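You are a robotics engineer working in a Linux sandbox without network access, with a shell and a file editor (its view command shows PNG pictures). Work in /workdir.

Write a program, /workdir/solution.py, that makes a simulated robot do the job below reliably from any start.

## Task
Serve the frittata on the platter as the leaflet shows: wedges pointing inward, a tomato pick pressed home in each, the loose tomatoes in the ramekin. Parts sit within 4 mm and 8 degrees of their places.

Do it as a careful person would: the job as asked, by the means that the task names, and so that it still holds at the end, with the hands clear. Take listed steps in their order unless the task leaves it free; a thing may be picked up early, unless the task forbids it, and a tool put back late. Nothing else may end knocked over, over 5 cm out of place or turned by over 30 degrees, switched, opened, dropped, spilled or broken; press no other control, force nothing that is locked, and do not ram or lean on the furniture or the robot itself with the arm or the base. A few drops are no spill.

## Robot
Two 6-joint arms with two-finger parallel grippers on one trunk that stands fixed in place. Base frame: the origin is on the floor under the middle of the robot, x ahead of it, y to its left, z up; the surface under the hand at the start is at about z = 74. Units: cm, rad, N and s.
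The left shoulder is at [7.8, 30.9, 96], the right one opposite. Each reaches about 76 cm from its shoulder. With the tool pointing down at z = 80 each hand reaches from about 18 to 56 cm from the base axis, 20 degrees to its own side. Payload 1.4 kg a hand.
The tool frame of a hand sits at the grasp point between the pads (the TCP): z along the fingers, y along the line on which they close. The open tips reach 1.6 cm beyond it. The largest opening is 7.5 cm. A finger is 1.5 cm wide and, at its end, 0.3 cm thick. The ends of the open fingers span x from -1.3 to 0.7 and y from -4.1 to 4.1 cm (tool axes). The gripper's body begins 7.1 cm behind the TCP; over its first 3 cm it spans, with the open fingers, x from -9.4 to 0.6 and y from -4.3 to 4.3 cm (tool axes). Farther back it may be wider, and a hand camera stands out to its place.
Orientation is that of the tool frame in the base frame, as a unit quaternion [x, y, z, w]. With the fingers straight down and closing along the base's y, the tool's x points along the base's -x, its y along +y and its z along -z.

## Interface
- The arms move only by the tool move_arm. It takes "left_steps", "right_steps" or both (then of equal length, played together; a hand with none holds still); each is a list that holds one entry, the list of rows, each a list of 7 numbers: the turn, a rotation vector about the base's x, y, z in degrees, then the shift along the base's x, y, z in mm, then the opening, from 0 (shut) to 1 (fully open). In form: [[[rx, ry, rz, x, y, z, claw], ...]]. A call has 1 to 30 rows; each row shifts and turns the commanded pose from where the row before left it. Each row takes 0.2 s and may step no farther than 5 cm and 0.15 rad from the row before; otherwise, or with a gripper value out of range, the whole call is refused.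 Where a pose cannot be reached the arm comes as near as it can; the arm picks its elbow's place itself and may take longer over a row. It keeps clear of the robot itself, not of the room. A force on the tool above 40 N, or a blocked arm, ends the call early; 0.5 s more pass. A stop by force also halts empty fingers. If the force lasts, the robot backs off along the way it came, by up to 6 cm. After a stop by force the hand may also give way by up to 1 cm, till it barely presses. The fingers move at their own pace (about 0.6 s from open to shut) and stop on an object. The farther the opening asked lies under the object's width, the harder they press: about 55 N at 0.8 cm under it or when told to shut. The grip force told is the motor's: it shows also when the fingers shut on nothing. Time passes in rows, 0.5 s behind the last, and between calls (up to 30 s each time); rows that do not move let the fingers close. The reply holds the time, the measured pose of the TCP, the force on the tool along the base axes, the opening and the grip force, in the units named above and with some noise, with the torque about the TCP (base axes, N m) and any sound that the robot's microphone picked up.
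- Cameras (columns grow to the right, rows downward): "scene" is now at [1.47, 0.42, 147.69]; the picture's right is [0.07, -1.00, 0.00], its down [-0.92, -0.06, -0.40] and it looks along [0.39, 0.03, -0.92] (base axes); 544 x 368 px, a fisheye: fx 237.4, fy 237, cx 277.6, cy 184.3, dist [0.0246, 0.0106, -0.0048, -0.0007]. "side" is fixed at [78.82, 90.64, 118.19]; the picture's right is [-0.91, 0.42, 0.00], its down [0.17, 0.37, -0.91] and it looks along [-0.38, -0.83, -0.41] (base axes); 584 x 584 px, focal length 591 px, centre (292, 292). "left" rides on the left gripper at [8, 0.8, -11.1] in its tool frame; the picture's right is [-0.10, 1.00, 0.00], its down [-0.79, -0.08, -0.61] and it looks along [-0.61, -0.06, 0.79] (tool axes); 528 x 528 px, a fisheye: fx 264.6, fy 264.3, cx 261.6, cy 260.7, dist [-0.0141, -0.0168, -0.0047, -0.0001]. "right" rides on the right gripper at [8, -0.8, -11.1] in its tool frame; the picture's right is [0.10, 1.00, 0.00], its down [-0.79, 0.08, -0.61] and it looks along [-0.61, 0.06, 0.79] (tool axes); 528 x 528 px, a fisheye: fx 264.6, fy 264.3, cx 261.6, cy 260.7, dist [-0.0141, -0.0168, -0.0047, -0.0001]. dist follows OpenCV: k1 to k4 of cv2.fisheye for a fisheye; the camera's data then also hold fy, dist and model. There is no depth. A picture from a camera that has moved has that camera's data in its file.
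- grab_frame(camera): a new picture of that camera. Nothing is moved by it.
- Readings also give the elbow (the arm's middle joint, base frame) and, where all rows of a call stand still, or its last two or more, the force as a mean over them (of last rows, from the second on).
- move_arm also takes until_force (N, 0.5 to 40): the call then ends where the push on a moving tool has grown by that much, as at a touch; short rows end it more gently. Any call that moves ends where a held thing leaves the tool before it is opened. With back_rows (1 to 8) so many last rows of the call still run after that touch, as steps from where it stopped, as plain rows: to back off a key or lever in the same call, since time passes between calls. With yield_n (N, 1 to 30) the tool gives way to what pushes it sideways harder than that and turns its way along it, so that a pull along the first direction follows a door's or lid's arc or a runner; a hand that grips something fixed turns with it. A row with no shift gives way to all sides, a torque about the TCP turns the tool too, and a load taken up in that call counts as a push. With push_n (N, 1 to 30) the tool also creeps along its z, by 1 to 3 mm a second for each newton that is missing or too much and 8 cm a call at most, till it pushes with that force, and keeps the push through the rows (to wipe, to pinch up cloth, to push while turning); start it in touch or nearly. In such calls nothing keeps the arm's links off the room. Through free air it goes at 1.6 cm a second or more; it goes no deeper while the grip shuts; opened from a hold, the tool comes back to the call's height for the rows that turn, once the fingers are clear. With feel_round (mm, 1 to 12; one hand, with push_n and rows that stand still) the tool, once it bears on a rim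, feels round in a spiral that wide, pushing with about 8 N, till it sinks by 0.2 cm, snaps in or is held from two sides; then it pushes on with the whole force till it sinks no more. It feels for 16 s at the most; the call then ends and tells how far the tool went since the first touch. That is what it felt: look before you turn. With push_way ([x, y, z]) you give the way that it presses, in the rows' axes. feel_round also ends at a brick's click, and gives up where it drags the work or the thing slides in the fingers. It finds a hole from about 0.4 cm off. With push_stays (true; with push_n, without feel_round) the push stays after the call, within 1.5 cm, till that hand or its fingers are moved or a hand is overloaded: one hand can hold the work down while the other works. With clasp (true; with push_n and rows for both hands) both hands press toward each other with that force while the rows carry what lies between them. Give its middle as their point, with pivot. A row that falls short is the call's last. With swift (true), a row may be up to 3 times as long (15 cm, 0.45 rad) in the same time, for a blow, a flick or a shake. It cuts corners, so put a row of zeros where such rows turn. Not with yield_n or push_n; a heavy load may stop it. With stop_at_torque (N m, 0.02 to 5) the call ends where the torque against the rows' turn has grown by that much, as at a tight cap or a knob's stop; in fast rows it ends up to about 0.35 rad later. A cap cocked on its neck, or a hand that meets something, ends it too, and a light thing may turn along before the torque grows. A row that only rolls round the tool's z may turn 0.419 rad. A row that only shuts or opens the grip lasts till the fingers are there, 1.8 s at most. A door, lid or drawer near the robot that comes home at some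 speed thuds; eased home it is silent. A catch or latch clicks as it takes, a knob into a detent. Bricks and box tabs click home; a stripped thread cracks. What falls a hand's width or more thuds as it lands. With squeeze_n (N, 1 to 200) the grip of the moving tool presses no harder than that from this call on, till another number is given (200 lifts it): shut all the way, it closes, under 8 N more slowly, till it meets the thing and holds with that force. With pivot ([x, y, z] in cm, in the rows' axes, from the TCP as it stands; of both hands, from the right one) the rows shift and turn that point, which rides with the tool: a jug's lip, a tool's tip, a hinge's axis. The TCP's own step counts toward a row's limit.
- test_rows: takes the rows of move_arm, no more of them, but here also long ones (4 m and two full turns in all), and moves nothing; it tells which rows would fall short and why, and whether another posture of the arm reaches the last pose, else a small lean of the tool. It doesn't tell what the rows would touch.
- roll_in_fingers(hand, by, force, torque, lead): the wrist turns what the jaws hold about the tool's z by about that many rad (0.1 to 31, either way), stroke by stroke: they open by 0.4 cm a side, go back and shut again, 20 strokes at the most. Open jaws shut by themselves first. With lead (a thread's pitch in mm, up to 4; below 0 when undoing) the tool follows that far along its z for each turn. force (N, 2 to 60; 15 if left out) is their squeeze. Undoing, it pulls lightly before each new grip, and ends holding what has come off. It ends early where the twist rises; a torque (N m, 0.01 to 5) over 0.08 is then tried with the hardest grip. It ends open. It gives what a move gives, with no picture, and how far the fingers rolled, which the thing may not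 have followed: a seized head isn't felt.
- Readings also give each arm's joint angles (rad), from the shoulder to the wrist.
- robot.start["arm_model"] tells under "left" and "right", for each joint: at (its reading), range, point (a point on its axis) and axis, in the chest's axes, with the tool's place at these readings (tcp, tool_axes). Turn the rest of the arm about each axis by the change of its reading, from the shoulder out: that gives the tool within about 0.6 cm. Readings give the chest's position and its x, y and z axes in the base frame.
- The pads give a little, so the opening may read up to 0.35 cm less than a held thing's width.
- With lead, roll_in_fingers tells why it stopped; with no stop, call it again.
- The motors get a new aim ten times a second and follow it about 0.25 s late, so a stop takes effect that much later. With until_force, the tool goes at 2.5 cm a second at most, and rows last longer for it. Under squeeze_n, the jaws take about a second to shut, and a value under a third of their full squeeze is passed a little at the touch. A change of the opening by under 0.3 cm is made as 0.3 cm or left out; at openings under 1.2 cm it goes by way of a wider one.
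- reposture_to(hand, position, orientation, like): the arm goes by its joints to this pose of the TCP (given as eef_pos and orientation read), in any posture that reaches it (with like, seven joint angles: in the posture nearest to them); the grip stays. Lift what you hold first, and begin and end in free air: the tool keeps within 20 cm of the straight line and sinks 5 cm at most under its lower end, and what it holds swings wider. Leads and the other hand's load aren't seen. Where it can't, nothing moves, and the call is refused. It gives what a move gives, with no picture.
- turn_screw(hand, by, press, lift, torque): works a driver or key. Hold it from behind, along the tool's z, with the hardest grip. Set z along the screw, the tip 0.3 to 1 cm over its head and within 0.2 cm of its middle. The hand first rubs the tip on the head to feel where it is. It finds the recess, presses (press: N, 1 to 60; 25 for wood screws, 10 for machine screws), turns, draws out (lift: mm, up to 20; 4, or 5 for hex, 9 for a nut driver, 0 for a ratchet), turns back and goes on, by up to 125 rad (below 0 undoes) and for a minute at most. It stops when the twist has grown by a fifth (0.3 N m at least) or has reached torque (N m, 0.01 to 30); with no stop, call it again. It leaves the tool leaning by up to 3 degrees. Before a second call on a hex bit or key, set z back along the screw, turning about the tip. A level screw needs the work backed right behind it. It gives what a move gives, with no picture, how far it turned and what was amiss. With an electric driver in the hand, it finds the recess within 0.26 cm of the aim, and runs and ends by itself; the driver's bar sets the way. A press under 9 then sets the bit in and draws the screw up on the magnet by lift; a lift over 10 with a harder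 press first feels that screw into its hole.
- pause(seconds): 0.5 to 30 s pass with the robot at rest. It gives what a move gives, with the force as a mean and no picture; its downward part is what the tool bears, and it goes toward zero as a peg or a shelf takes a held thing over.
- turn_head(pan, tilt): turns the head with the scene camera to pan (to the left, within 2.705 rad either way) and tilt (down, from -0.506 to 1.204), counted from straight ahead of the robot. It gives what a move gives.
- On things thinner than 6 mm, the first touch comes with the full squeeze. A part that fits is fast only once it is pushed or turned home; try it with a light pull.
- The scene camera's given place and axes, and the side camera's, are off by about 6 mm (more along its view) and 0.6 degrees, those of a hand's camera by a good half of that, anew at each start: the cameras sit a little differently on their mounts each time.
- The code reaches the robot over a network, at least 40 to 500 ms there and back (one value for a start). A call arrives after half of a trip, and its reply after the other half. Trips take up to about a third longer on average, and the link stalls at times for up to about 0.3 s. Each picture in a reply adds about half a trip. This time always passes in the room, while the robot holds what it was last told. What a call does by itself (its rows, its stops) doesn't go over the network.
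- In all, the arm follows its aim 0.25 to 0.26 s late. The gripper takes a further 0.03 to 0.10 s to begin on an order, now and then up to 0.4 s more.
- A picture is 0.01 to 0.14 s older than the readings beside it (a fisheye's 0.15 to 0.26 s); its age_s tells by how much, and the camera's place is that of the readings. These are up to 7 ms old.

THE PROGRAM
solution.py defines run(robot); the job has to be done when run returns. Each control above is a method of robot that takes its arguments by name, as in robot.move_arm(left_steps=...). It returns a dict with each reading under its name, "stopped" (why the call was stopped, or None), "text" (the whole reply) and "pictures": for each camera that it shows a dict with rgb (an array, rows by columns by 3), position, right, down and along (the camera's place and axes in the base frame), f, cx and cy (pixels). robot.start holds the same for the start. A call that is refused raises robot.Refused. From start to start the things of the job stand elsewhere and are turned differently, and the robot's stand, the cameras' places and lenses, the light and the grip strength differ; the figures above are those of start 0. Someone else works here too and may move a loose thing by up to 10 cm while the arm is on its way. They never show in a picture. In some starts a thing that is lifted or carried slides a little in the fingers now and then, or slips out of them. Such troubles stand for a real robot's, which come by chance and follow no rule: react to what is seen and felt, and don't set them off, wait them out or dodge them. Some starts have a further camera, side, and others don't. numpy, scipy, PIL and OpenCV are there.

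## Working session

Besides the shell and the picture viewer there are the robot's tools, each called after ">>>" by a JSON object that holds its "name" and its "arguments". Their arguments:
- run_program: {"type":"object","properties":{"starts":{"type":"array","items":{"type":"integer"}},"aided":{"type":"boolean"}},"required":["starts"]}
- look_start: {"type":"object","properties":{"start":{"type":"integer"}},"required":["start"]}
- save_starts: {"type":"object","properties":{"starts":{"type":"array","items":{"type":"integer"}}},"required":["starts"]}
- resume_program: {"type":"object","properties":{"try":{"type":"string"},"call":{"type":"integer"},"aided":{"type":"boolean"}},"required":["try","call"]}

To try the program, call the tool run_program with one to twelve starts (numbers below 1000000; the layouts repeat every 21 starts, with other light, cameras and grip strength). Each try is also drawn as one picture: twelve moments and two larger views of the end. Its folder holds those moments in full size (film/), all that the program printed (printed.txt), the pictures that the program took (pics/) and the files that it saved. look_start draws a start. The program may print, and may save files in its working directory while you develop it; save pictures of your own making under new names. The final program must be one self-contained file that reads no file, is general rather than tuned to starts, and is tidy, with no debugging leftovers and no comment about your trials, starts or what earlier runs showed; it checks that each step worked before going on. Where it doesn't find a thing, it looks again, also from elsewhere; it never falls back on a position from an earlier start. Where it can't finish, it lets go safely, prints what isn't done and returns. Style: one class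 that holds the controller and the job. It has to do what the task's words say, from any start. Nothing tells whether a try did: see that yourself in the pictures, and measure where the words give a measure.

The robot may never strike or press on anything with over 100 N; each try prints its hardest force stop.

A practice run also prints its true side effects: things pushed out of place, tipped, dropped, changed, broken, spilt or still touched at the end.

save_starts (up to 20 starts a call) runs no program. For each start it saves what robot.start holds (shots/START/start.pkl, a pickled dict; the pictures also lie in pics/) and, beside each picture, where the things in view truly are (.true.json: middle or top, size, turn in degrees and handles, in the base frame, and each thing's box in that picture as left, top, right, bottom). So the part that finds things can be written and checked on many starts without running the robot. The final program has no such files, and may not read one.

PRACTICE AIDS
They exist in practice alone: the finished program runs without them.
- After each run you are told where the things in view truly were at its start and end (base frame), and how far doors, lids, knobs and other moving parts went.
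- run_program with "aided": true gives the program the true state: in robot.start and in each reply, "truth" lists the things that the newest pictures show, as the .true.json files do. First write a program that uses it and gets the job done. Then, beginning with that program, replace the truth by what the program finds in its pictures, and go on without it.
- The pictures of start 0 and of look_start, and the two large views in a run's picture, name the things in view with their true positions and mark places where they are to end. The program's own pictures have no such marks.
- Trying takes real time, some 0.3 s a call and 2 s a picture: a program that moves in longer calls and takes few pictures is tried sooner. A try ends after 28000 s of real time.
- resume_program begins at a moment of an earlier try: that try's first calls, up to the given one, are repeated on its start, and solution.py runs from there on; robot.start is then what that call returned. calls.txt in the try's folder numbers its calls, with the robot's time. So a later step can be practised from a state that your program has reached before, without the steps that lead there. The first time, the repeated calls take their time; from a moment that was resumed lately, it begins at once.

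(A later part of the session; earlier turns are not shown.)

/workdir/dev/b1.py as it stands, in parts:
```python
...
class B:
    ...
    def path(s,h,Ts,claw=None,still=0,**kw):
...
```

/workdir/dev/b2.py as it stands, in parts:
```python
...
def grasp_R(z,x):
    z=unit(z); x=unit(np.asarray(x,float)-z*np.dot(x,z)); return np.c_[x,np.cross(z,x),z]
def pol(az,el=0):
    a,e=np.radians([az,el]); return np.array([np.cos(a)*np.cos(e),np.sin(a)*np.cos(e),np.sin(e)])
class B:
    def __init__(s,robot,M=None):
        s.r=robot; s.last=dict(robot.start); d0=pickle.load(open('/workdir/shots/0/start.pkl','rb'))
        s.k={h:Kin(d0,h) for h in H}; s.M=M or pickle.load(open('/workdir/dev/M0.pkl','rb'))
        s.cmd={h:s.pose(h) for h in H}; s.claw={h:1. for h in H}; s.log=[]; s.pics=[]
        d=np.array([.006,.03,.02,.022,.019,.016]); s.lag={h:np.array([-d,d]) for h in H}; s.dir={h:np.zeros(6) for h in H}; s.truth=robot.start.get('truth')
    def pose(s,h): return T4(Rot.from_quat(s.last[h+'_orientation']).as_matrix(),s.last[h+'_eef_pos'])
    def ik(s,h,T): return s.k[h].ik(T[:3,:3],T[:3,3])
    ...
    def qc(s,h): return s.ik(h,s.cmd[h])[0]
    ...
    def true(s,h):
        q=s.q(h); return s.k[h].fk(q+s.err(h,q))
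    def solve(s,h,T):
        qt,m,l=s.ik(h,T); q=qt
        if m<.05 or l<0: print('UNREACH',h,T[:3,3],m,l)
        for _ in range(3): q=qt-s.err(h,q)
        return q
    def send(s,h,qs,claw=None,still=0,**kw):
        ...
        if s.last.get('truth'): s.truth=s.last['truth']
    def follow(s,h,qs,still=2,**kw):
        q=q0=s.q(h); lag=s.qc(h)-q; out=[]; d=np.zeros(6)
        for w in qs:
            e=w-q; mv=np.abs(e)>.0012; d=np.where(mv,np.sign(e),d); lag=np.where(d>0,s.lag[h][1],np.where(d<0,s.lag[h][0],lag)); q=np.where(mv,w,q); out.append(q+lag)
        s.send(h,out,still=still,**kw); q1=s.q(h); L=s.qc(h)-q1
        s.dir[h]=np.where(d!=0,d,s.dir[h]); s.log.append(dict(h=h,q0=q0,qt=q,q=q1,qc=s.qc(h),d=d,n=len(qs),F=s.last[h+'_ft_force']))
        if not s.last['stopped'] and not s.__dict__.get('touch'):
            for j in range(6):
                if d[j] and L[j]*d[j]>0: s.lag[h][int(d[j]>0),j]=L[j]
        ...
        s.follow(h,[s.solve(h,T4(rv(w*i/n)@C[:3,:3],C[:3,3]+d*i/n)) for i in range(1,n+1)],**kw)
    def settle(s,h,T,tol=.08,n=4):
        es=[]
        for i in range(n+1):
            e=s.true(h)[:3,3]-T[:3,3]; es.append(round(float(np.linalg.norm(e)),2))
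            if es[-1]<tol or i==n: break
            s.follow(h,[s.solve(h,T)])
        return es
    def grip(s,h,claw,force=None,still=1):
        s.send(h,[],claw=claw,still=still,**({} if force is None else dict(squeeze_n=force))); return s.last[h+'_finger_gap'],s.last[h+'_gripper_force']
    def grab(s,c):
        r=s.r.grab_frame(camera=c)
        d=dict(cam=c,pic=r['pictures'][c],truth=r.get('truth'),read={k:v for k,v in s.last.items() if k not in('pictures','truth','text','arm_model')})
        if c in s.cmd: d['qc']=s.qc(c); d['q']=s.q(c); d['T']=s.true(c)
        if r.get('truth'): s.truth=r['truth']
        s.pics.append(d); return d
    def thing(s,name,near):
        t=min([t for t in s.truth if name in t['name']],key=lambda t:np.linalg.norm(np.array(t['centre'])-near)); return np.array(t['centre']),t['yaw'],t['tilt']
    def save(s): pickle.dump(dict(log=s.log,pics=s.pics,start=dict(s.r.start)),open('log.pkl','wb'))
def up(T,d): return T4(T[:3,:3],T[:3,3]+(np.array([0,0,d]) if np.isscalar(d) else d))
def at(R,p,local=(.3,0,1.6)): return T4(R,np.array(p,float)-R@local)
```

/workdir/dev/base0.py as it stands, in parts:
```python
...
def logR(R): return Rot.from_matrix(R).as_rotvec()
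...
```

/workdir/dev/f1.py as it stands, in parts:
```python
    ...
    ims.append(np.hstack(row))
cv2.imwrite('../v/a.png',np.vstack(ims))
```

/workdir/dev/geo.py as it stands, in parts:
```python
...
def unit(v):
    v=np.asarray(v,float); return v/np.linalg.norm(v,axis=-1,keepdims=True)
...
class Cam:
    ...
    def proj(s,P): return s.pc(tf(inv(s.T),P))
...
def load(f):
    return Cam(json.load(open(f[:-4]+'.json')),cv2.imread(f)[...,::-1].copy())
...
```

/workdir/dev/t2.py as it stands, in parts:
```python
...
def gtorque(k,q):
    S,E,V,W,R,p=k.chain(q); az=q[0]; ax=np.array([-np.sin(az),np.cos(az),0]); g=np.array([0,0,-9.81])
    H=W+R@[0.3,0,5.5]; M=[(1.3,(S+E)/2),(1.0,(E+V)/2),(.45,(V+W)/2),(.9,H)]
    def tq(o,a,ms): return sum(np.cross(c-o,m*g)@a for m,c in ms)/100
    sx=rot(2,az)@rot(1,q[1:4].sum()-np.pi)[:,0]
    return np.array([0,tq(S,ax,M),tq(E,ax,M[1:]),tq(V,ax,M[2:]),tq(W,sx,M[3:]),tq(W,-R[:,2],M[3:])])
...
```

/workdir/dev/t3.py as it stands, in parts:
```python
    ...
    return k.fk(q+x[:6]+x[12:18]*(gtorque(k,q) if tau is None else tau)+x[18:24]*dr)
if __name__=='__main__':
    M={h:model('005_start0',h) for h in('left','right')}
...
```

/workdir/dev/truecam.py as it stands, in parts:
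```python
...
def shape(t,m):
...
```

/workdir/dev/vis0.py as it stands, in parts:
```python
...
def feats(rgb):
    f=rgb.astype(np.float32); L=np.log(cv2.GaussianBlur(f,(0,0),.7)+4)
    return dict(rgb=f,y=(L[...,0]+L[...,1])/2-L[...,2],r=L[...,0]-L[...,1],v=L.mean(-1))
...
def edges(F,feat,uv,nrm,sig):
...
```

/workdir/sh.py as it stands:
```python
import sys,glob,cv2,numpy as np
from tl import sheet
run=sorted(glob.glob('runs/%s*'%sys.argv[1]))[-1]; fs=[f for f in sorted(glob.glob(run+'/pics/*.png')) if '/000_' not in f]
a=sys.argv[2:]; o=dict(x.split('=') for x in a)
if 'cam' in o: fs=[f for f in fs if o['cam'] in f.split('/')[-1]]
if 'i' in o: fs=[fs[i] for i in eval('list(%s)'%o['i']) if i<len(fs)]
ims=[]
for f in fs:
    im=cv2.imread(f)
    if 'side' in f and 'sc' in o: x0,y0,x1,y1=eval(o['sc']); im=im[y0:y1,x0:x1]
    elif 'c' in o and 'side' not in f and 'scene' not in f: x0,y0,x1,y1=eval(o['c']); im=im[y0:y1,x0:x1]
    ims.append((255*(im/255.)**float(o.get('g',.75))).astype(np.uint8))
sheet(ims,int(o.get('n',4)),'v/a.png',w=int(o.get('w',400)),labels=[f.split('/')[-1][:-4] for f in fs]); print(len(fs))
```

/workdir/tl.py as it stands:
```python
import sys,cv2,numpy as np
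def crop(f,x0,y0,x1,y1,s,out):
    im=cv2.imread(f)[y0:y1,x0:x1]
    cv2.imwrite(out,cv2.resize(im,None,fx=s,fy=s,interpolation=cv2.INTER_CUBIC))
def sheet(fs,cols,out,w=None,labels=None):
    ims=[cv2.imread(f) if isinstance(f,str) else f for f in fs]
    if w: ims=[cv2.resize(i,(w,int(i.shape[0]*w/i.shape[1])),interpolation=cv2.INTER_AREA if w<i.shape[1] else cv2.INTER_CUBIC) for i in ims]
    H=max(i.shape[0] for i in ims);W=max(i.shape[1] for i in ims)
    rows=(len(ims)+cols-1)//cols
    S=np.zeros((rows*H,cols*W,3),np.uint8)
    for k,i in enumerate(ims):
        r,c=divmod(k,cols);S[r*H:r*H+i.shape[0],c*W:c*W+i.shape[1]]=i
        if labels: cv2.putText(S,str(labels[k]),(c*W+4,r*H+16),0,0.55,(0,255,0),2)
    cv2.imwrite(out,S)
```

```bash
cd /workdir/dev; cat > t7.py <<'EOF'
from t3 import *
import sys; sys.path.insert(0,'..'); from tl import sheet
M=pickle.load(open('M0.pkl','rb'))
def cam(d):
    c=Cam(d['pic']); c.T=d['T']@M[d['cam']][2]; return c
def grid(c,O,ex,ey,xr,yr,res,lines=1):
    U,V=np.meshgrid(np.arange(*xr,res),np.arange(*yr,res)); im=cv2.remap(c.rgb[...,::-1].copy(),*[(a-.5).astype(np.float32) for a in np.moveaxis(c.proj(O+U[...,None]*ex+V[...,None]*ey),-1,0)],cv2.INTER_CUBIC)
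    im=np.clip(255*(im/255.)**.7,0,255).astype(np.uint8)
    if lines:
        o=im.copy()
        for u in np.arange(np.ceil(xr[0]),xr[1],lines): p=int(round((u-xr[0])/res)); o[:,p]=(255,255,0); cv2.putText(im,'%g'%u,(p+2,12),0,.4,(255,0,0),1)
        for v in np.arange(np.ceil(yr[0]),yr[1],lines): p=int(round((v-yr[0])/res)); o[p]=(255,255,0); cv2.putText(im,'%g'%v,(2,p-2),0,.4,(255,0,0),1)
        im=cv2.addWeighted(im,.7,o,.3,0)
    return im
if __name__=='__main__':
    D=pickle.load(open('../runs/007_start0/log.pkl','rb'))['pics']; e=np.array([np.cos(.052),np.sin(.052),0]); f=np.cross(e,[0,0,1])
    sheet([grid(cam(D[i]),np.array(O),e,f,(-5.2,5.2),(-3.4,3.4),.0125) for i,O in ((0,[36,16.8,76.6]),(1,[36,16.8,76.6]),(3,[36.1,16.8,82.9]),(4,[35.6,16.9,76.6]))],2,'../v/a.png')
EOF
python t7.py
```

```text
(no output)
```

View /workdir/v/a.png

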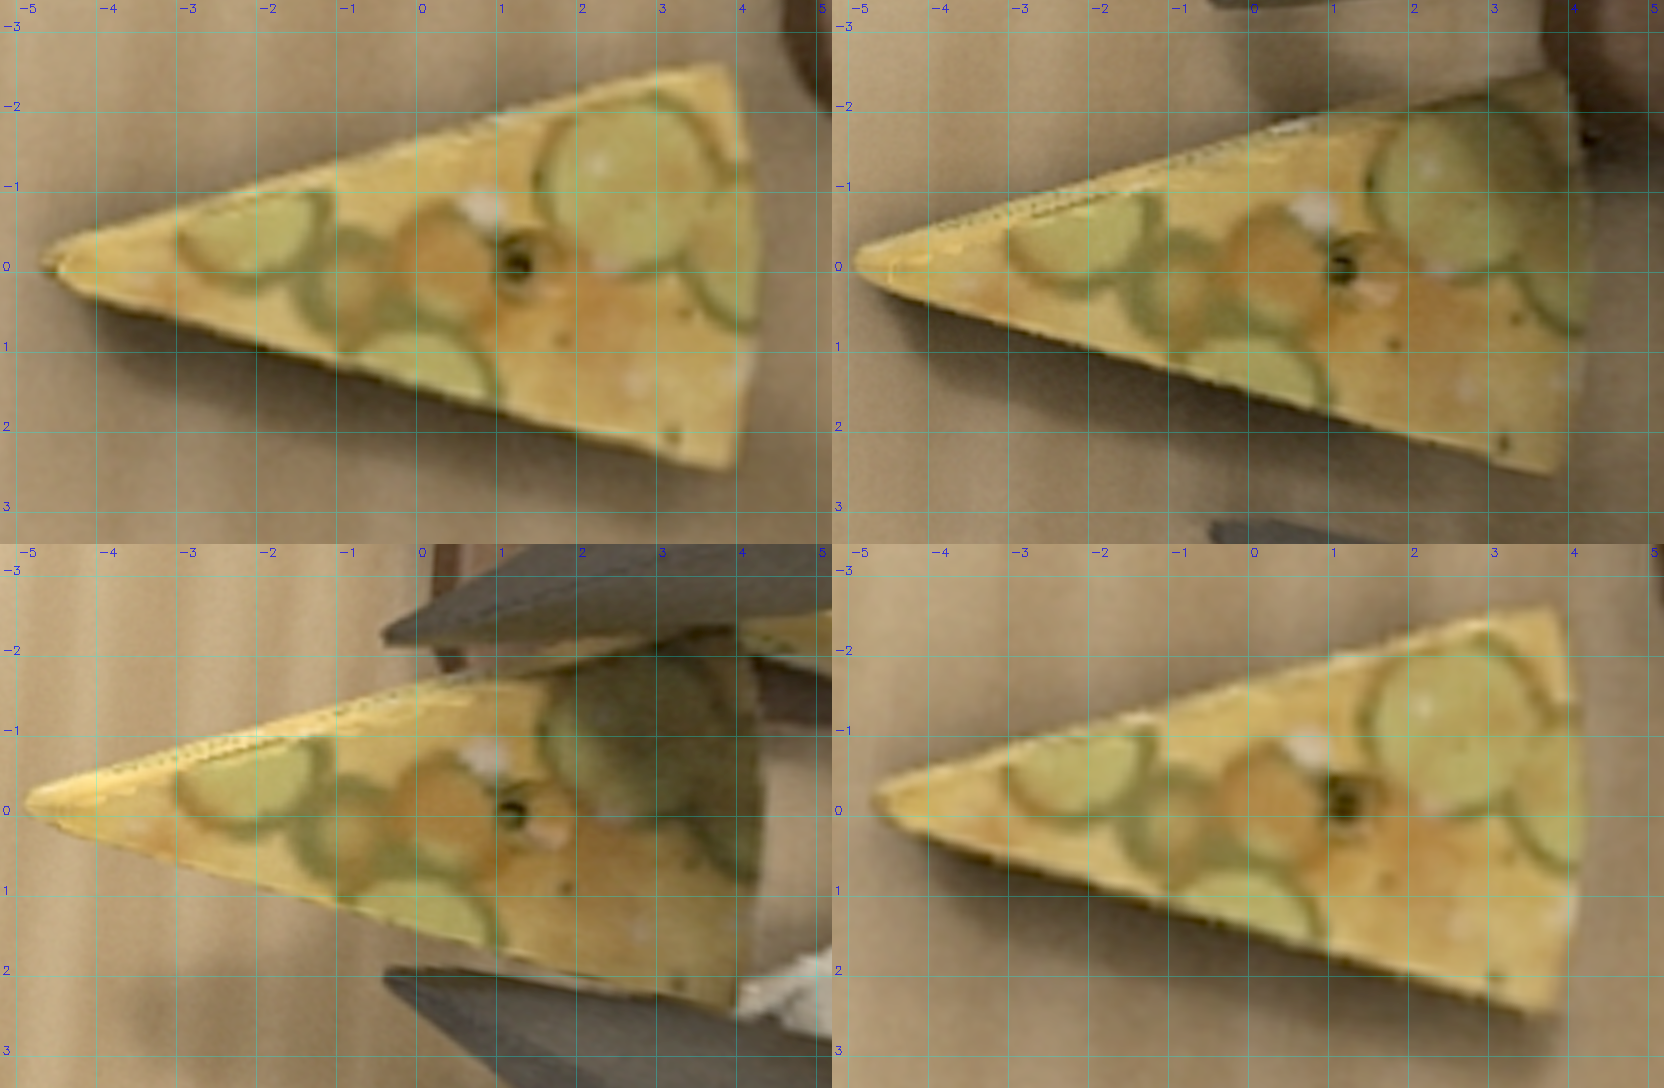

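```bash
cd /workdir/dev; cat > vis1.py <<'EOF'
from t2 import *
from scipy.spatial import ConvexHull
def ring(r,z,n=32):
    a=np.arange(n)*2*np.pi/n; return np.c_[r*np.cos(a),r*np.sin(a),np.full(n,z)]
def prism(xy,z0,z1): return np.array([[x,y,z] for z in (z0,z1) for x,y in xy])
class Part:
    def __init__(s,V,tint=None,radius=None):
        s.V=np.asarray(V,float); s.tint=tint; s.radius=radius; s.planes=np.unique(ConvexHull(s.V).equations.round(5),axis=0); s.mid=s.V.mean(0); s.size=np.linalg.norm(s.V-s.mid,axis=1).max()
    def outline(s,eye,n):
        w=unit(s.mid-eye); u=unit(np.cross(w,[.3,.5,.8])); v=np.cross(w,u)
        if s.radius:
            k=s.radius/np.linalg.norm(s.mid-eye); C=ring(1,0,n); c=np.sqrt(1-k*k)
            return s.mid+s.radius*(c*(C[:,:1]*u+C[:,1:2]*v)-k*w),C[:,:1]*v-C[:,1:2]*u
        D=s.V-eye; xy=np.c_[D@u,D@v]/(D@w)[:,None]; i=cv2.convexHull(xy.astype(np.float32),returnPoints=False)[:,0]; j=np.roll(i,-1)
        L=np.linalg.norm(xy[j]-xy[i],axis=1); c=np.r_[0,np.cumsum(L)]; t=(np.arange(n)+.5)/n*c[-1]; k=np.searchsorted(c,t)-1; e=s.V[j[k]]-s.V[i[k]]
        return s.V[i[k]]+e*((t-c[k])/L[k])[:,None],unit(e)
    def hides(s,eye,P,pad=0.):
        a=s.planes[:,:3]@eye+s.planes[:,3]-pad; d=(P-eye)@s.planes[:,:3].T
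        t=-a/np.where(np.abs(d)<1e-9,1e-9,d)
        return np.where(d<0,t,0).max(1,initial=0)<np.where(d>=0,t,1).min(1,initial=1)
def ball(r,tint,c=(0,0,0)): return Part(np.vstack([ring(r*np.cos(e),r*np.sin(e),10) for e in np.radians([-75,-45,-15,15,45,75])])+c,tint,r)
a=np.radians(np.linspace(-15.6,15.6,7)); WXY=[(-4.4,-.1),(-4.4,.1),(-4.25,.24),(-4.25,-.24)]+list(zip(9.5*np.cos(a)-5.1,9.5*np.sin(a)))
SHAPES=dict(wedge=[Part(prism(WXY,-1.3,1.3),'egg')],tomato=[ball(1.17,'red')],
  pick=[ball(1.17,'red'),Part(np.vstack([ring(1.35,-1.3),ring(1.35,-1.85)]),'green'),Part(np.vstack([ring(.14,3.3,6),ring(.14,-2.9,6),[[0,0,-3.85]]])),ball(.35,None,(0,0,3.37))],
  ramekin=[Part(np.vstack([ring(4.3,3.4,48),ring(3.4,0,48)]),'blue')],platter=[Part(np.vstack([ring(14.7,1.5,120),ring(13.9,0,120)]),'white')])
FV=np.array([[.6,0,1.6],[.1,0,1.6],[.6,.3,1.6],[.1,.3,1.6],[-1.7,0,0],[-1.7,.5,0],[-5.5,0,-3.5],[-5.5,1.2,-3.5],[-7,0,-5.4],[1,0,-6.5],[1,2.6,-6.5],[.9,2.6,-4.8],[-4,2.6,-5.4]])
FING=[Part(FV*[1,sg,1]) for sg in(1,-1)]
BODY=[Part(prism([(-9.5,-4.6),(-9.5,4.6),(1.1,4.6),(1.1,-4.6)],-5.3,-8.6)),Part(np.vstack([ring(3.1,-8,12),ring(3.1,-20,12)])+[-4.4,0,0])]
def hand(T,gap): return [(FING[0],T@T4(np.eye(3),[0,gap/2,0])),(FING[1],T@T4(np.eye(3),[0,-gap/2,0]))]+[(p,T) for p in BODY]
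class View(Cam):
    def __init__(s,pic):
        Cam.__init__(s,pic); s.F=F=feats(s.rgb); y,r=F['y'],F['r']; s.block=[]
        s.tint=dict(red=r,egg=y-1.5*r,green=-r,blue=-y,white=-y)
    def seen(s,P,block,pad=.1):
        uv=s.proj(P); ok=(uv>3).all(-1)&(uv<np.array(s.rgb.shape[1::-1])-3).all(-1)&(np.linalg.norm(uv-s.c,axis=-1)<272)
        for part,T in block:
            I=inv(T); ok&=~part.hides(tf(I,s.T[:3,3]),tf(I,P),pad)
        return ok
    def trace(s,kind,T,sig,block=()):
        out=[]; eye=tf(inv(T),s.T[:3,3]); parts=SHAPES[kind]
        for part in parts:
            if not part.tint: continue
            P,tg=part.outline(eye,120 if kind=='platter' else 60 if kind in('wedge','ramekin') else 36); W=tf(T,P); uv=s.proj(W)
            n=unit(s.proj(tf(T,P+.02*tg))-uv)[:,::-1]*[1,-1]; n*=np.sign(np.sum(n*(uv-s.proj(tf(T,part.mid))),1))[:,None]
            ok=s.seen(W,s.block,.2)&s.seen(W,list(block)+[(o,T) for o in parts if o is not part and o.tint],.03)
            off,st=edges(s.F,s.tint[part.tint],uv,n,sig); out.append((P[ok],(uv+off[:,None]*n)[ok],n[ok],st[ok]))
        return [np.concatenate(a) for a in zip(*out)]
def step(T,x): return T4(rv(x[:3])@T[:3,:3],T[:3,3]+x[3:])
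def fit(kind,T,views,prior=None,sigs=(5,3,2,1.2,1),block=()):
    T0=T
    for sig in sigs:
        obs=[v.trace(kind,T,sig,block) for v in views]
        def res(x):
            U=step(T,x); return np.concatenate([np.sum((v.proj(tf(U,P))-g)*n,1) for v,(P,g,n,_) in zip(views,obs)])
        def pri(x):
            U=step(T,x); return prior(U) if prior else np.r_[logR(U[:3,:3]@T0[:3,:3].T)/.3,(U[:3,3]-T0[:3,3])/1.]
        st=np.concatenate([o[3] for o in obs]); e=res(np.zeros(6)); p=pri(np.zeros(6)); J=np.array([(res(d)-e)*1e3 for d in np.eye(6)*1e-3]).T; K=np.array([(pri(d)-p)*1e3 for d in np.eye(6)*1e-3]).T; x=np.zeros(6)
        for _ in range(6):
            w=np.clip(st/.15,0,1)/(1+((e+J@x)/(.6*sig))**2)/sig**2; A=J.T@(J*w[:,None]); x=-np.linalg.solve(A+K.T@K+1e-6*np.eye(6),J.T@(w*e)+K.T@p)
        T=step(T,x); e=e+J@x
    good=(np.abs(e)<1.)&(st>.08)
    return T,dict(n=len(e),good=good.mean() if len(e) else 0,rms=np.median(np.abs(e)) if len(e) else 9,cov=np.linalg.inv(A+K.T@K+1e-6*np.eye(6)),obs=obs)
def frame(z,p):
    z=unit(z); x=unit(np.cross([.31,.52,.8],z)); return T4(np.c_[x,np.cross(z,x),z],p)
def draw(v,items,obs=None,k=3,box=None):
    im=cv2.resize((255*(v.rgb[...,::-1]/255.)**.75).astype(np.uint8),None,fx=k,fy=k,interpolation=cv2.INTER_CUBIC)
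    for part,T in items:
        P,_=part.outline(tf(inv(T),v.T[:3,3]),80); cv2.polylines(im,[np.int32((v.proj(tf(T,P))*k-.5)*16)],True,(255,255,0),1,cv2.LINE_AA,4)
    if obs is not None:
        for g,st in zip(obs[1],obs[3]): cv2.circle(im,tuple(np.int32((g*k-.5)*16)),24,(0,255,0) if st>.08 else (0,0,255),-1,cv2.LINE_AA,4)
    return im if box is None else im[box[1]*k:box[3]*k,box[0]*k:box[2]*k]
def view(d,M):
    v=View(d['pic']); h=d['cam']; v.T=d['T']@M[h][2]; v.block=hand(d['T'],d['read'][h+'_finger_gap']); v.tool=d['T']; return v
def pick_guess(v,c,R=1.17):
    best=[]
    for el in np.radians(np.arange(-80,81,20)):
        for az in np.arange(0,2*np.pi,.35/np.cos(el)):
            T=frame([np.cos(el)*np.cos(az),np.cos(el)*np.sin(az),np.sin(el)],c); P,g,n,st=v.trace('pick',T,2); best.append((np.sum(np.clip(st,0,.5)-.2),T))
    return max(best,key=lambda a:a[0])[1]
EOF
cat > t8.py <<'EOF'
from vis1 import *
import sys,time; sys.path.insert(0,'..'); from tl import sheet
M=pickle.load(open('M0.pkl','rb')); D=pickle.load(open('../runs/007_start0/log.pkl','rb'))['pics']; ims=[]
for i,c in ((0,[36,16.8,75.3]),(1,[36,16.8,75.3]),(3,[36.1,16.8,81.6])):
    v=view(D[i],M); t=time.time(); T,q=fit('wedge',T4(rot(2,.05),c),[v]); print(T[:3,3],np.degrees(logR(T[:3,:3])),q['n'],q['good'],q['rms'],np.sqrt(np.diag(q['cov'])),time.time()-t)
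    ims.append(draw(v,v.block+[(SHAPES['wedge'][0],T)],q['obs'][0],2,(60,80,460,400)))
for i,c in ((5,[36,-4.1,75.2]),(6,[36,-4.1,75.2]),(8,[35.9,-4.5,81.2])):
    v=view(D[i],M); t=time.time(); T,q=fit('tomato',T4(np.eye(3),c),[v]); T,q=fit('pick',pick_guess(v,T[:3,3]),[v]); z=T[:3,2]; print(T[:3,3],np.degrees([np.arctan2(z[1],z[0]),np.arccos(z[2])]),q['n'],q['good'],q['rms'],np.sqrt(np.diag(q['cov'])),time.time()-t,tf(inv(v.tool),T[:3,3]))
    ims.append(draw(v,v.block+[(p,T) for p in SHAPES['pick']],q['obs'][0],4,(162,140,362,300)))
sheet(ims,3,'../v/a.png',w=640)
EOF
python t8.py
```

```text
[35.92 16.81 75.19] [1.23 0.29 3.11] 60 0.95 0.10087172785760001 [0.02 0.1  0.01 0.09 0.03 0.2 ] 0.016429662704467773
[35.89 16.77 75.3 ] [1.92 0.63 3.23] 60 0.9333333333333333 0.1329178625529599 [0.01 0.06 0.   0.05 0.01 0.21] 0.013569116592407227
[36.11 16.8  81.52] [-0.76 -0.35  2.78] 48 0.9583333333333334 0.16088094681173074 [0.01 0.1  0.01 0.05 0.02 0.32] 0.013233661651611328
[35.88 -3.98 74.93] [122.93 105.95] 59 0.7966101694915254 0.11942089746537339 [0.11 0.18 0.07 0.05 0.07 0.19] 0.20797276496887207 [-0.31 -0.    8.18]
[36.03 -3.92 75.35] [123.1 104.9] 55 0.8909090909090909 0.19757977352575734 [0.08 0.12 0.04 0.03 0.04 0.07] 0.20618057250976562 [ 0.08 -0.08  0.58]
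[36.04 -4.73 81.41] [-16.94 129.69] 43 0.4186046511627907 0.45510859312443147 [0.21 0.07 0.16 0.15 0.18 0.29] 0.20966243743896484 [0.55 0.01 0.38]
```

View /workdir/v/a.png

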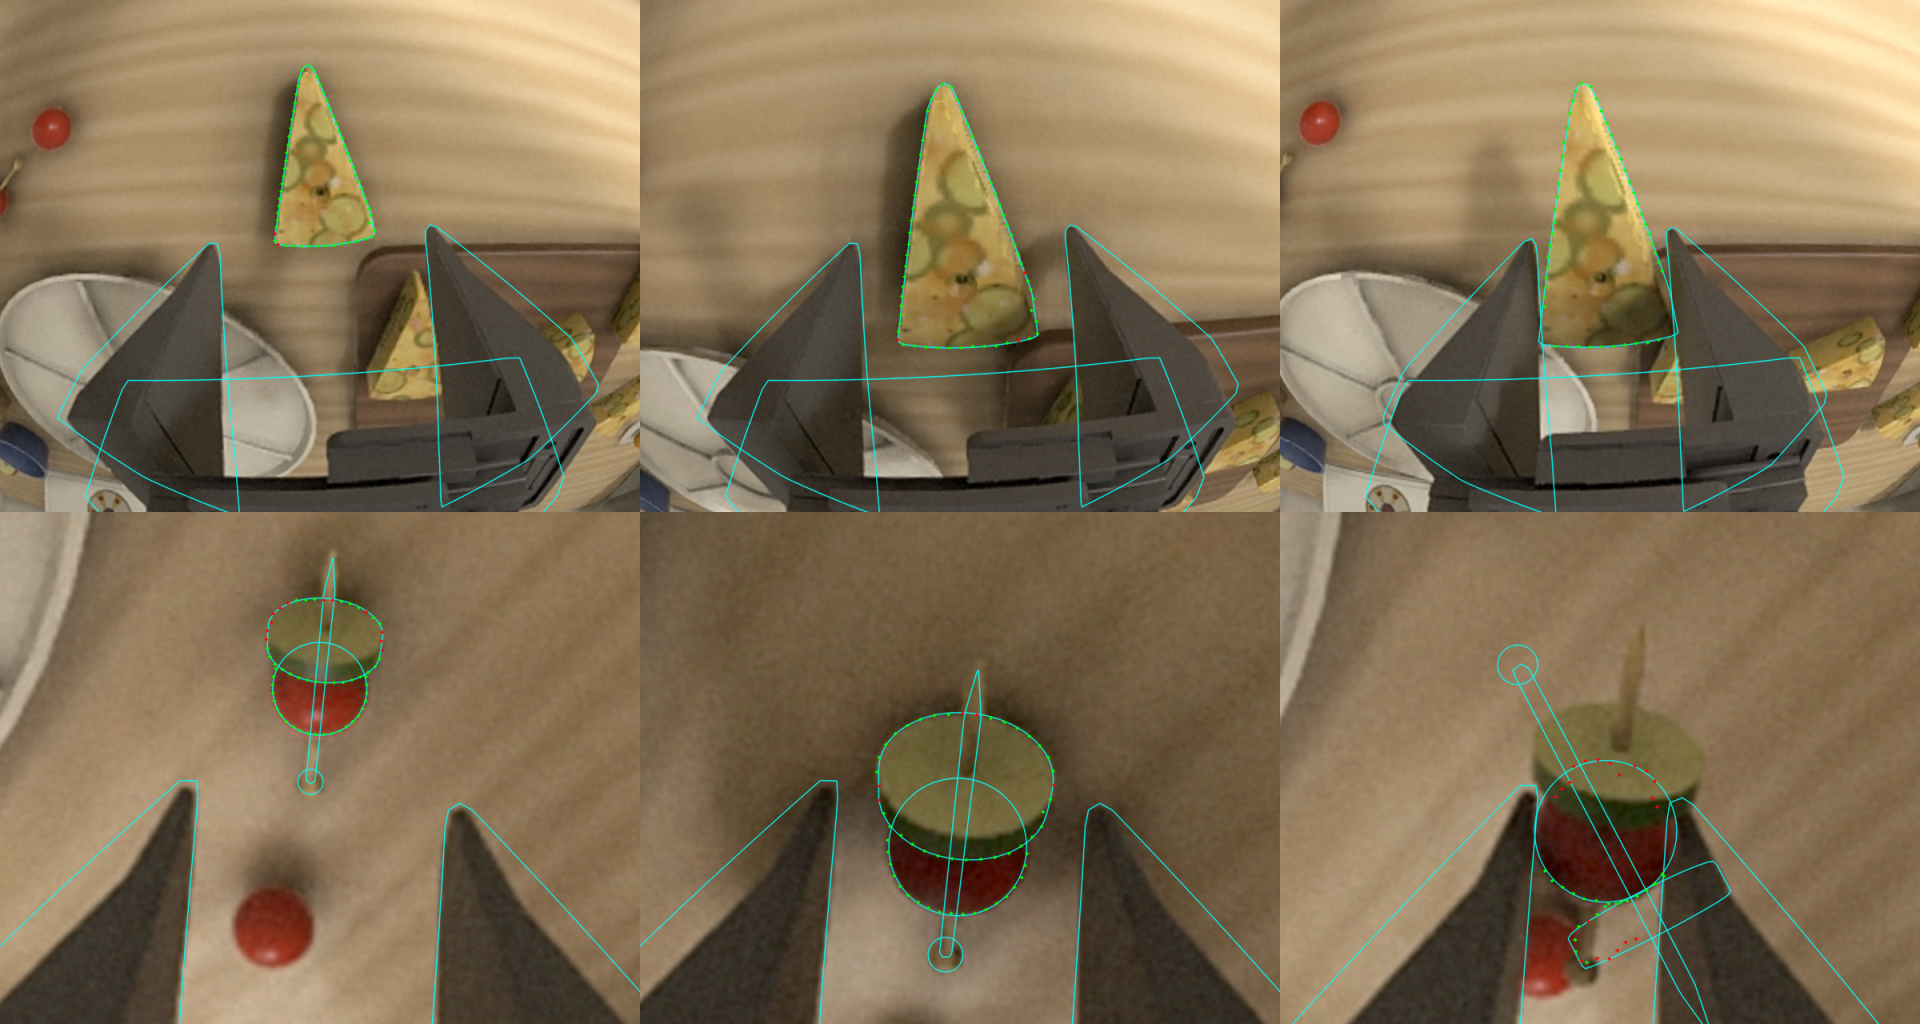

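```bash
cd /workdir; python - <<'EOF'
s=open('dev/b2.py').read()
s=s.replace("from t2 import *","from vis1 import *")
s=s.replace("d=np.array([.006,.03,.02,.022,.019,.016]); s.lag={h:np.array([-d,d]) for h in H};",
 "s.fx={h:np.array([[.5,6,0,0],[-2,9,-.4,2.4],[-3,11,0,1.5],[0,17,0,3],[0,17,0,0],[0,14,0,0.]]) for h in H}; s.fP={h:np.array([np.diag([3,3,.3,.4])**2]*6) for h in H};")
i=s.index("    def follow"); j=s.index("    def settle")
s=s[:i]+'''    def phi(s,h,q,d):
        t=gtorque(s.k[h],q); return np.c_[np.ones(6),d,t,d*np.abs(t)]
    def follow(s,h,qs,still=1,touch=False,**kw):
        q=q0=s.q(h); lag=s.qc(h)-q; out=[]; d=np.zeros(6)
        for w in qs:
            e=w-q; mv=np.abs(e)>.001; d=np.where(mv,np.sign(e),d); lag=np.where(d!=0,(s.phi(h,w,d)*s.fx[h]).sum(1)/1e3,lag); q=np.where(mv,w,q); out.append(q+lag)
        s.send(h,out,still=still,**kw); q1=s.q(h); L=(s.qc(h)-q1)*1e3
        s.dir[h]=np.where(d!=0,d,s.dir[h]); s.log.append(dict(h=h,q0=q0,qt=q,q=q1,qc=s.qc(h),d=d,n=len(qs),F=s.last[h+'_ft_force']))
        if not s.last['stopped'] and not touch:
            A=s.phi(h,q1,d)
            for j in np.nonzero(d)[0]:
                P=s.fP[h][j]; P[0,0]+=.3; K=P@A[j]/(A[j]@P@A[j]+9); s.fx[h][j]+=K*np.clip(L[j]-A[j]@s.fx[h][j],-10,10); P-=np.outer(K,A[j]@P)
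    def ease(s,n):
        t=np.arange(1,n+1)/n; return 1-(1-t)**2*(1+2*t)
    def jmove(s,h,T,**kw):
        q0=s.q(h); q=s.solve(h,T); n=int(4+np.abs(q-q0).max()/.08); s.follow(h,[q0+(q-q0)*x for x in s.ease(n)],**kw)
    def line(s,h,T,step=2.,**kw):
        C=s.true(h); d=T[:3,3]-C[:3,3]; w=logR(T[:3,:3]@C[:3,:3].T); n=int(3+max(np.linalg.norm(d)/step,np.linalg.norm(w)/.08))
        s.follow(h,[s.solve(h,T4(rv(w*x)@C[:3,:3],C[:3,3]+d*x)) for x in s.ease(n)],**kw)
    def see(s,h): return view(s.grab(h),s.M)
'''+s[j:]
s=s.replace("s.follow(h,[s.solve(h,T)])\n","s.line(h,T)\n").replace("tol=.08,n=4","tol=.15,n=2")
open('dev/b2.py','w').write(s)
EOF
cat > solution.py <<'EOF'
import sys; sys.path.insert(0,'/workdir/dev')
from b2 import *
def ang(d): return np.degrees([np.arctan2(d[0],d[2]),np.arcsin(d[1])]).round(1)
def run(robot):
    b=B(robot); L,Rr=H
    try:
        c=np.array([36,-4.1,75.2]); e=pol(122); P=frame(pol(122,-15),c)
        R=grasp_R([0,0,-1],-e); T=at(R,c,(-.1,0,.7))
        b.jmove(Rr,up(T,7),claw=.6); v=b.see(Rr); P,q=fit('pick',P,[v],lambda U:np.r_[(U[2,3]-75.2)/.1,logR(U[:3,:3]@P[:3,:3].T)/.3]); print(P[:3,3],q['good'])
        T=at(R,P[:3,3],(-.1,0,.7)); b.line(Rr,T); print('settle',b.settle(Rr,T,n=0))
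        print('grip',b.grip(Rr,0,3)); G=inv(b.true(Rr))@P; b.line(Rr,up(T,6))
        c=np.array([33,0,84.]); TR=at(ori(48,10),c,(-.1,0,.7)); b.jmove(Rr,TR); TR=b.true(Rr)
        v=b.see(Rr); P,q=fit('pick',TR@G,[v]); G=inv(TR)@P; print('held',G[:3,3],ang(-G[:3,2]),q['good'])
        RL=ori(-46,65,0,-90); print(b.ik(L,at(RL,c)),RL[:,0],TR[:3,0],TR[:3,1]@RL[:,2])
        def peg(deg,rho,out=0): return at(RL,tf(TR,G[:3,3]+rho*np.array([np.sin(np.radians(deg)),0,np.cos(np.radians(deg))]))-RL[:,2]*out,(0.1,0,.8))
        b.jmove(L,up(peg(135,3.3,6),3),claw=0); b.line(L,peg(135,3.3,3)); b.line(L,peg(135,3.3)); b.grab(L); b.grab(Rr); b.grab('side')
        for a0,a1 in ((135,90),(90,48)):
            b.follow(L,[b.solve(L,peg(a,3.1)) for a in np.linspace(a0,a1,10)]); b.grab(L); b.grab(Rr); print(b.thing('pick',c),b.last['right_finger_gap'])
        b.line(L,peg(55,3.3,4)); print(b.grip(Rr,0,20)); vl=b.see(L); vr=b.see(Rr); b.grab('side'); vl.block+=vr.block
        P=frame(-TR[:3,:3]@[.5,0,.87],P[:3,3])
        for vs in ([vr],[vl],[vr,vl]):
            P1,q=fit('pick',P,vs,sigs=(8,6,4,3,2,1.2,1)); G=inv(vr.tool)@P1; print('held',G[:3,3],ang(-G[:3,2]),q['good'],q['n'],P1[:3,3])
        print(b.thing('pick',c))
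        b.line(L,up(peg(55,3.3,8),5)); b.jmove(L,T4(ori(30,0),[28,42,92]))
        W=T4(rot(2,.052),[36,16.8,75.3]); hole=tf(W,[1.35,0,1.3])
        def aim(hole,dz):
            R0_=ori(56,30); d=R0_@G[:3,2]; w=np.cross(d,[0,0,1]); R=rv(unit(w)*np.arcsin(np.linalg.norm(w)))@R0_; return at(R,hole+[0,0,dz],tf(G,[0,0,-3.85]))
        b.line(Rr,aim(hole,4)); v=b.see(Rr); W1,q=fit('wedge',W,[v],lambda U:np.r_[(U[2,3]-75.3)/.05,U[2,:2]/.01],block=[(p,v.tool@G) for p in SHAPES['pick']]); print(W1[:3,3],q['good'])
        hole=tf(W1,[1.35,0,1.3]); b.line(Rr,aim(hole,.6)); print(b.settle(Rr,aim(hole,.6))); b.grab(Rr); b.grab('side')
        for dz in (-.5,-1,-1.5,-2,-2.5,-3,-3.5):
            b.line(Rr,aim(hole,dz),touch=True,still=2); b.grab(Rr); print(dz,tf(b.true(Rr)@G,[0,0,-3.85])-hole,b.last['right_ft_force'],b.thing('pick',hole),b.thing('wedge',hole),b.last['text'][:b.last['text'].index('clock')],[k for k in b.last if 'sound' in k or 'hear' in k])
        b.grab('side'); b.line(Rr,aim(hole,-2),touch=True); b.line(Rr,aim(hole,0),touch=True); b.grab(Rr); print('pull',b.thing('pick',hole),b.thing('wedge',hole)); b.line(Rr,aim(hole,-2.2),touch=True)
        b.grip(Rr,.6); b.line(Rr,aim(hole,6)); b.grab(Rr); b.grab('side'); print(b.thing('pick',hole),b.thing('wedge',hole))
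        b.jmove(Rr,T4(ori(0,0),[30,-25,92]))
        c,yaw,_=b.thing('wedge',[44.1,40.5,76.5]); T=at(grasp_R([0,0,-1],-pol(3)),np.array([45.1,40.5,75.8]))
        b.jmove(L,up(T,6),claw=1); b.line(L,T); print('hard',b.grip(L,0,200,still=6)); b.grab(L); b.grip(L,1); b.line(L,up(T,6)); b.grab(L)
    finally: b.save()
EOF
```

```text
(no output)
```

>>> {"name": "run_program", "arguments": {"starts": [0], "aided": true}}

```text
start 0: the program ran to its end; ended at 119 s after 65 calls; force stops 0; side effects: none; picture: runs/009_start0/film.png
truly, at the start (base frame, cm): serving platter middle [56.5, 1.0, 74.8], turned -90.0 degrees; salad ramekin middle [66.4, -20.9, 75.7], turned -93.0 degrees; salad tomato middle [32.6, 2.7, 75.2], turned 36.0 degrees; salad tomato middle [58.1, -42.7, 75.2], turned -22.0 degrees; salad tomato middle [44.0, -23.8, 75.8], turned 71.0 degrees; salad tomato middle [34.3, -22.5, 75.2], turned -154.0 degrees; frittata wedge middle [59.6, 46.8, 75.3], turned -39.0 degrees; frittata wedge middle [36.0, 16.8, 75.3], turned 3.0 degrees; frittata wedge middle [47.2, 22.0, 76.5], turned 0.0 degrees; frittata wedge middle [44.1, 40.5, 76.5], turned 3.0 degrees; frittata wedge middle [60.4, 30.0, 76.5], turned 180.0 degrees; frittata wedge middle [50.1, 31.3, 76.5], turned 103.0 degrees; tomato pick middle [36.0, -4.1, 75.2], turned 122.0 degrees; tomato pick middle [74.5, -30.0, 75.2], turned -27.0 degrees; tomato pick middle [31.9, -41.7, 75.2], turned -117.0 degrees; tomato pick middle [45.3, -43.2, 75.2], turned 87.0 degrees
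truly, at the end (base frame, cm): serving platter middle [56.5, 1.0, 74.8], turned -90.0 degrees; salad ramekin middle [66.4, -20.9, 75.7], turned -93.0 degrees; salad tomato middle [32.6, 2.7, 75.2], turned 36.0 degrees; salad tomato middle [58.1, -42.7, 75.2], turned -22.0 degrees; salad tomato middle [44.0, -23.8, 75.8], turned 71.0 degrees; salad tomato middle [34.3, -22.5, 75.2], turned -154.0 degrees; frittata wedge middle [59.6, 46.8, 75.3], turned -39.0 degrees; frittata wedge middle [35.9, 16.8, 75.3], turned 5.0 degrees; frittata wedge middle [48.0, 19.9, 76.5], turned 3.0 degrees; frittata wedge middle [43.7, 46.0, 75.3], turned 24.0 degrees; frittata wedge middle [60.9, 28.4, 76.5], turned -177.0 degrees; frittata wedge middle [50.1, 30.6, 76.5], turned 105.0 degrees; tomato pick middle [37.3, 17.0, 78.4], turned -120.0 degrees; tomato pick middle [74.5, -30.0, 75.2], turned -27.0 degrees; tomato pick middle [31.9, -41.7, 75.2], turned -117.0 degrees; tomato pick middle [45.3, -43.2, 75.2], turned 87.0 degrees
[36.   -3.91 75.16] 0.7241379310344828
settle [0.29]
grip (2.24, 6.5)
held [-0.12  0.03  0.6 ] [104.8  -0.4] 0.5531914893617021
(array([-1.05,  0.45,  2.51, -0.95,  0.23, -1.46]), np.float64(35.66135103505934), np.float64(0.29999047663392675)) [ 0.72  0.69 -0.  ] [-0.66 -0.73 -0.18] -0.9047548844812959
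(array([32.9,  0.1, 84.5]), -134.0, 60) 2.32
(array([33. ,  0.3, 84.6]), -133.0, 25) 2.32
(2.16, 20.3)
held [-0.17  0.05  0.79] [23.3  0.4] 0.918918918918919 37 [33.43  0.55 84.51]
held [-0.23 -0.14  0.46] [37.4  3.9] 0.7 30 [33.57  0.41 84.85]
held [ 0.02 -0.14  0.42] [29.3  3.5] 0.4647887323943662 71 [33.4   0.22 84.84]
(array([33. ,  0.4, 84.6]), -132.0, 22)
[36.11 17.07 75.28] 0.8166666666666667
[0.26, 0.35, 0.21]
-0.5 [ 0.1   0.05 -0.21] [-1.5, 1.4, 3.3] (array([37.1, 17.2, 79.8]), -124.0, 5) (array([35.9, 16.8, 75.3]), 3.0, 0)  []
-1 [ 0.01 -0.01 -0.77] [-0.7, 1.0, 3.2] (array([37.1, 17.1, 79.3]), -124.0, 5) (array([35.8, 16.8, 75.3]), 3.0, 0)  []
-1.5 [-0.03 -0.06 -1.51] [-1.2, -1.6, 3.4] (array([37.1, 17. , 78.5]), -124.0, 5) (array([35.7, 16.7, 75.3]), 3.0, 0)  []
-2 [-0.01 -0.02 -1.61] [0.0, 0.9, 5.0] (array([37.1, 17.1, 78.4]), -124.0, 5) (array([35.8, 16.8, 75.3]), 3.0, 0)  []
-2.5 [ 0.14  0.21 -1.64] [-1.6, -0.7, 6.8] (array([37.2, 17.3, 78.4]), -124.0, 5) (array([35.9, 16.9, 75.3]), 4.0, 0)  []
-3 [ 0.39  0.57 -1.7 ] [-1.5, -2.8, 7.4] (array([37.5, 17.6, 78.4]), -124.0, 4) (array([36.2, 17.3, 75.3]), 5.0, 0)  []
-3.5 [ 0.61  0.91 -1.73] [-2.1, -3.7, 7.5] (array([37.7, 17.9, 78.4]), -124.0, 4) (array([36.4, 17.6, 75.3]), 5.0, 0)  []
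pull (array([37.1, 17.1, 79.5]), -124.0, 6) (array([35.8, 16.7, 75.3]), 4.0, 0)
(array([37.3, 17. , 78.4]), -120.0, 0) (array([35.9, 16.8, 75.3]), 5.0, 0)
hard (0.0, 30.3)
```

```bash
cd /workdir; python sh.py 009 "i=[2,3,4,5,6,7,8,9,10,11,12,13,14,15,18,21,22,23,24,25,26,27]" c=152,110,372,300 sc=200,150,420,340 n=6 w=320
```

```text
22
```

View /workdir/v/a.png

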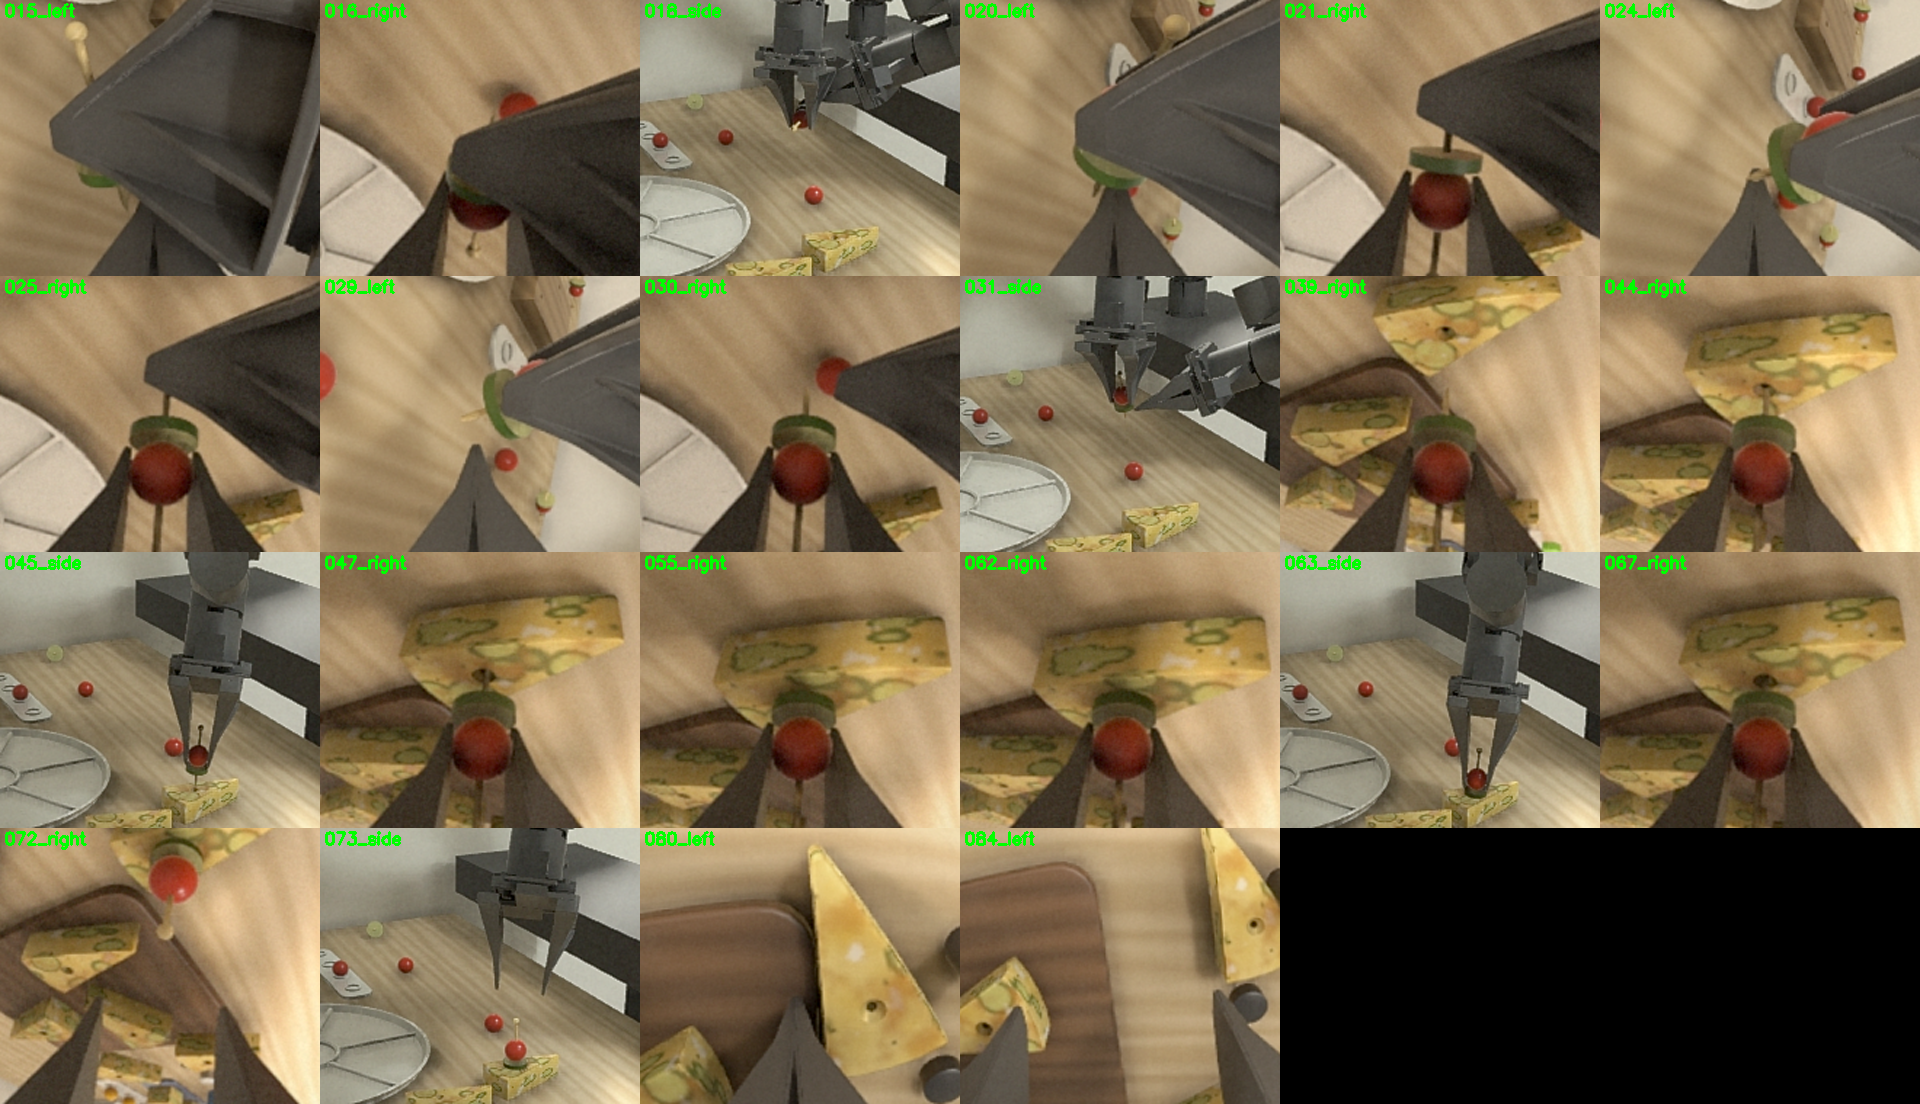

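```bash
cd /workdir; ls runs/009_start0/film; tail -8 runs/009_start0/calls.txt | cut -c1-250; python -c "
import pickle,numpy as np,glob
from tl import *
np.set_printoptions(precision=2,suppress=True,linewidth=200)
D=pickle.load(open('runs/009_start0/log.pkl','rb'))
for p in D['pics'][-2:]: print(p['T'][:3,3],p['read']['left_eef_pos'],p['read']['left_ft_force'])
for l in D['log'][-5:]: print(l['h'][0],l['n'],'want',(l['qt']-l['q0'])*1e3,'err',(l['q']-l['qt'])*1e3,'lag',(l['qc']-l['q'])*1e3)
sheet(sorted(glob.glob('runs/009_start0/film/*'))[-6:],3,'v/a.png',w=560)
"
```

```text
00_0s.png
01_11s.png
02_26s.png
03_31s.png
04_43s.png
05_56s.png
06_68s.png
07_80s.png
08_91s.png
09_97s.png
10_111s.png
11_119s.png
58 105.7 s move_arm
59 109.2 s move_arm
60 111.5 s move_arm
61 114.0 s move_arm
62 114.4 s grab_frame
63 116.2 s move_arm
64 118.5 s move_arm
65 119.0 s grab_frame
[46.17 40.02 76.77] [46.06, 40.22, 76.79] [0.3, 1.0, 4.9]
[46.48 39.4  83.39] [46.35, 39.6, 83.45] [-0.3, -1.2, -3.8]
r 7 want [   0.    -78.76 -177.64  263.95    0.     -2.38] err [  0.25  -2.29 -10.42   8.9    1.06  -1.08] lag [  5.36 -40.51  -3.37   3.71 -19.2  -13.26]
r 17 want [-831.96 -840.68 1049.96  319.51   64.23 -185.52] err [ 7.51 -2.55  4.69 -3.29 -4.58 -1.35] lag [-12.44 -22.9   18.18  11.51  18.89 -12.67]
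l 12 want [-198.74  640.16 -624.22  -33.01  -19.66 -283.85] err [-46.26  53.61 -78.34  14.67  12.45  42.81] lag [ 27.18 -30.6   62.8  -32.85 -26.22 -53.35]
l 5 want [  40.88   38.64  163.2  -193.59  -12.84  -43.64] err [-32.68   5.56 -81.29  76.35 -11.81  35.23] lag [ 37.81  13.43 106.48 -97.26  -4.21 -48.6 ]
l 6 want [  24.68 -134.08  -29.99  163.21  -10.46  -14.09] err [-34.26  33.26 -60.44  26.12   9.88  21.65] lag [ 41.79 -86.43  48.34   3.58 -23.84 -37.4 ]
```

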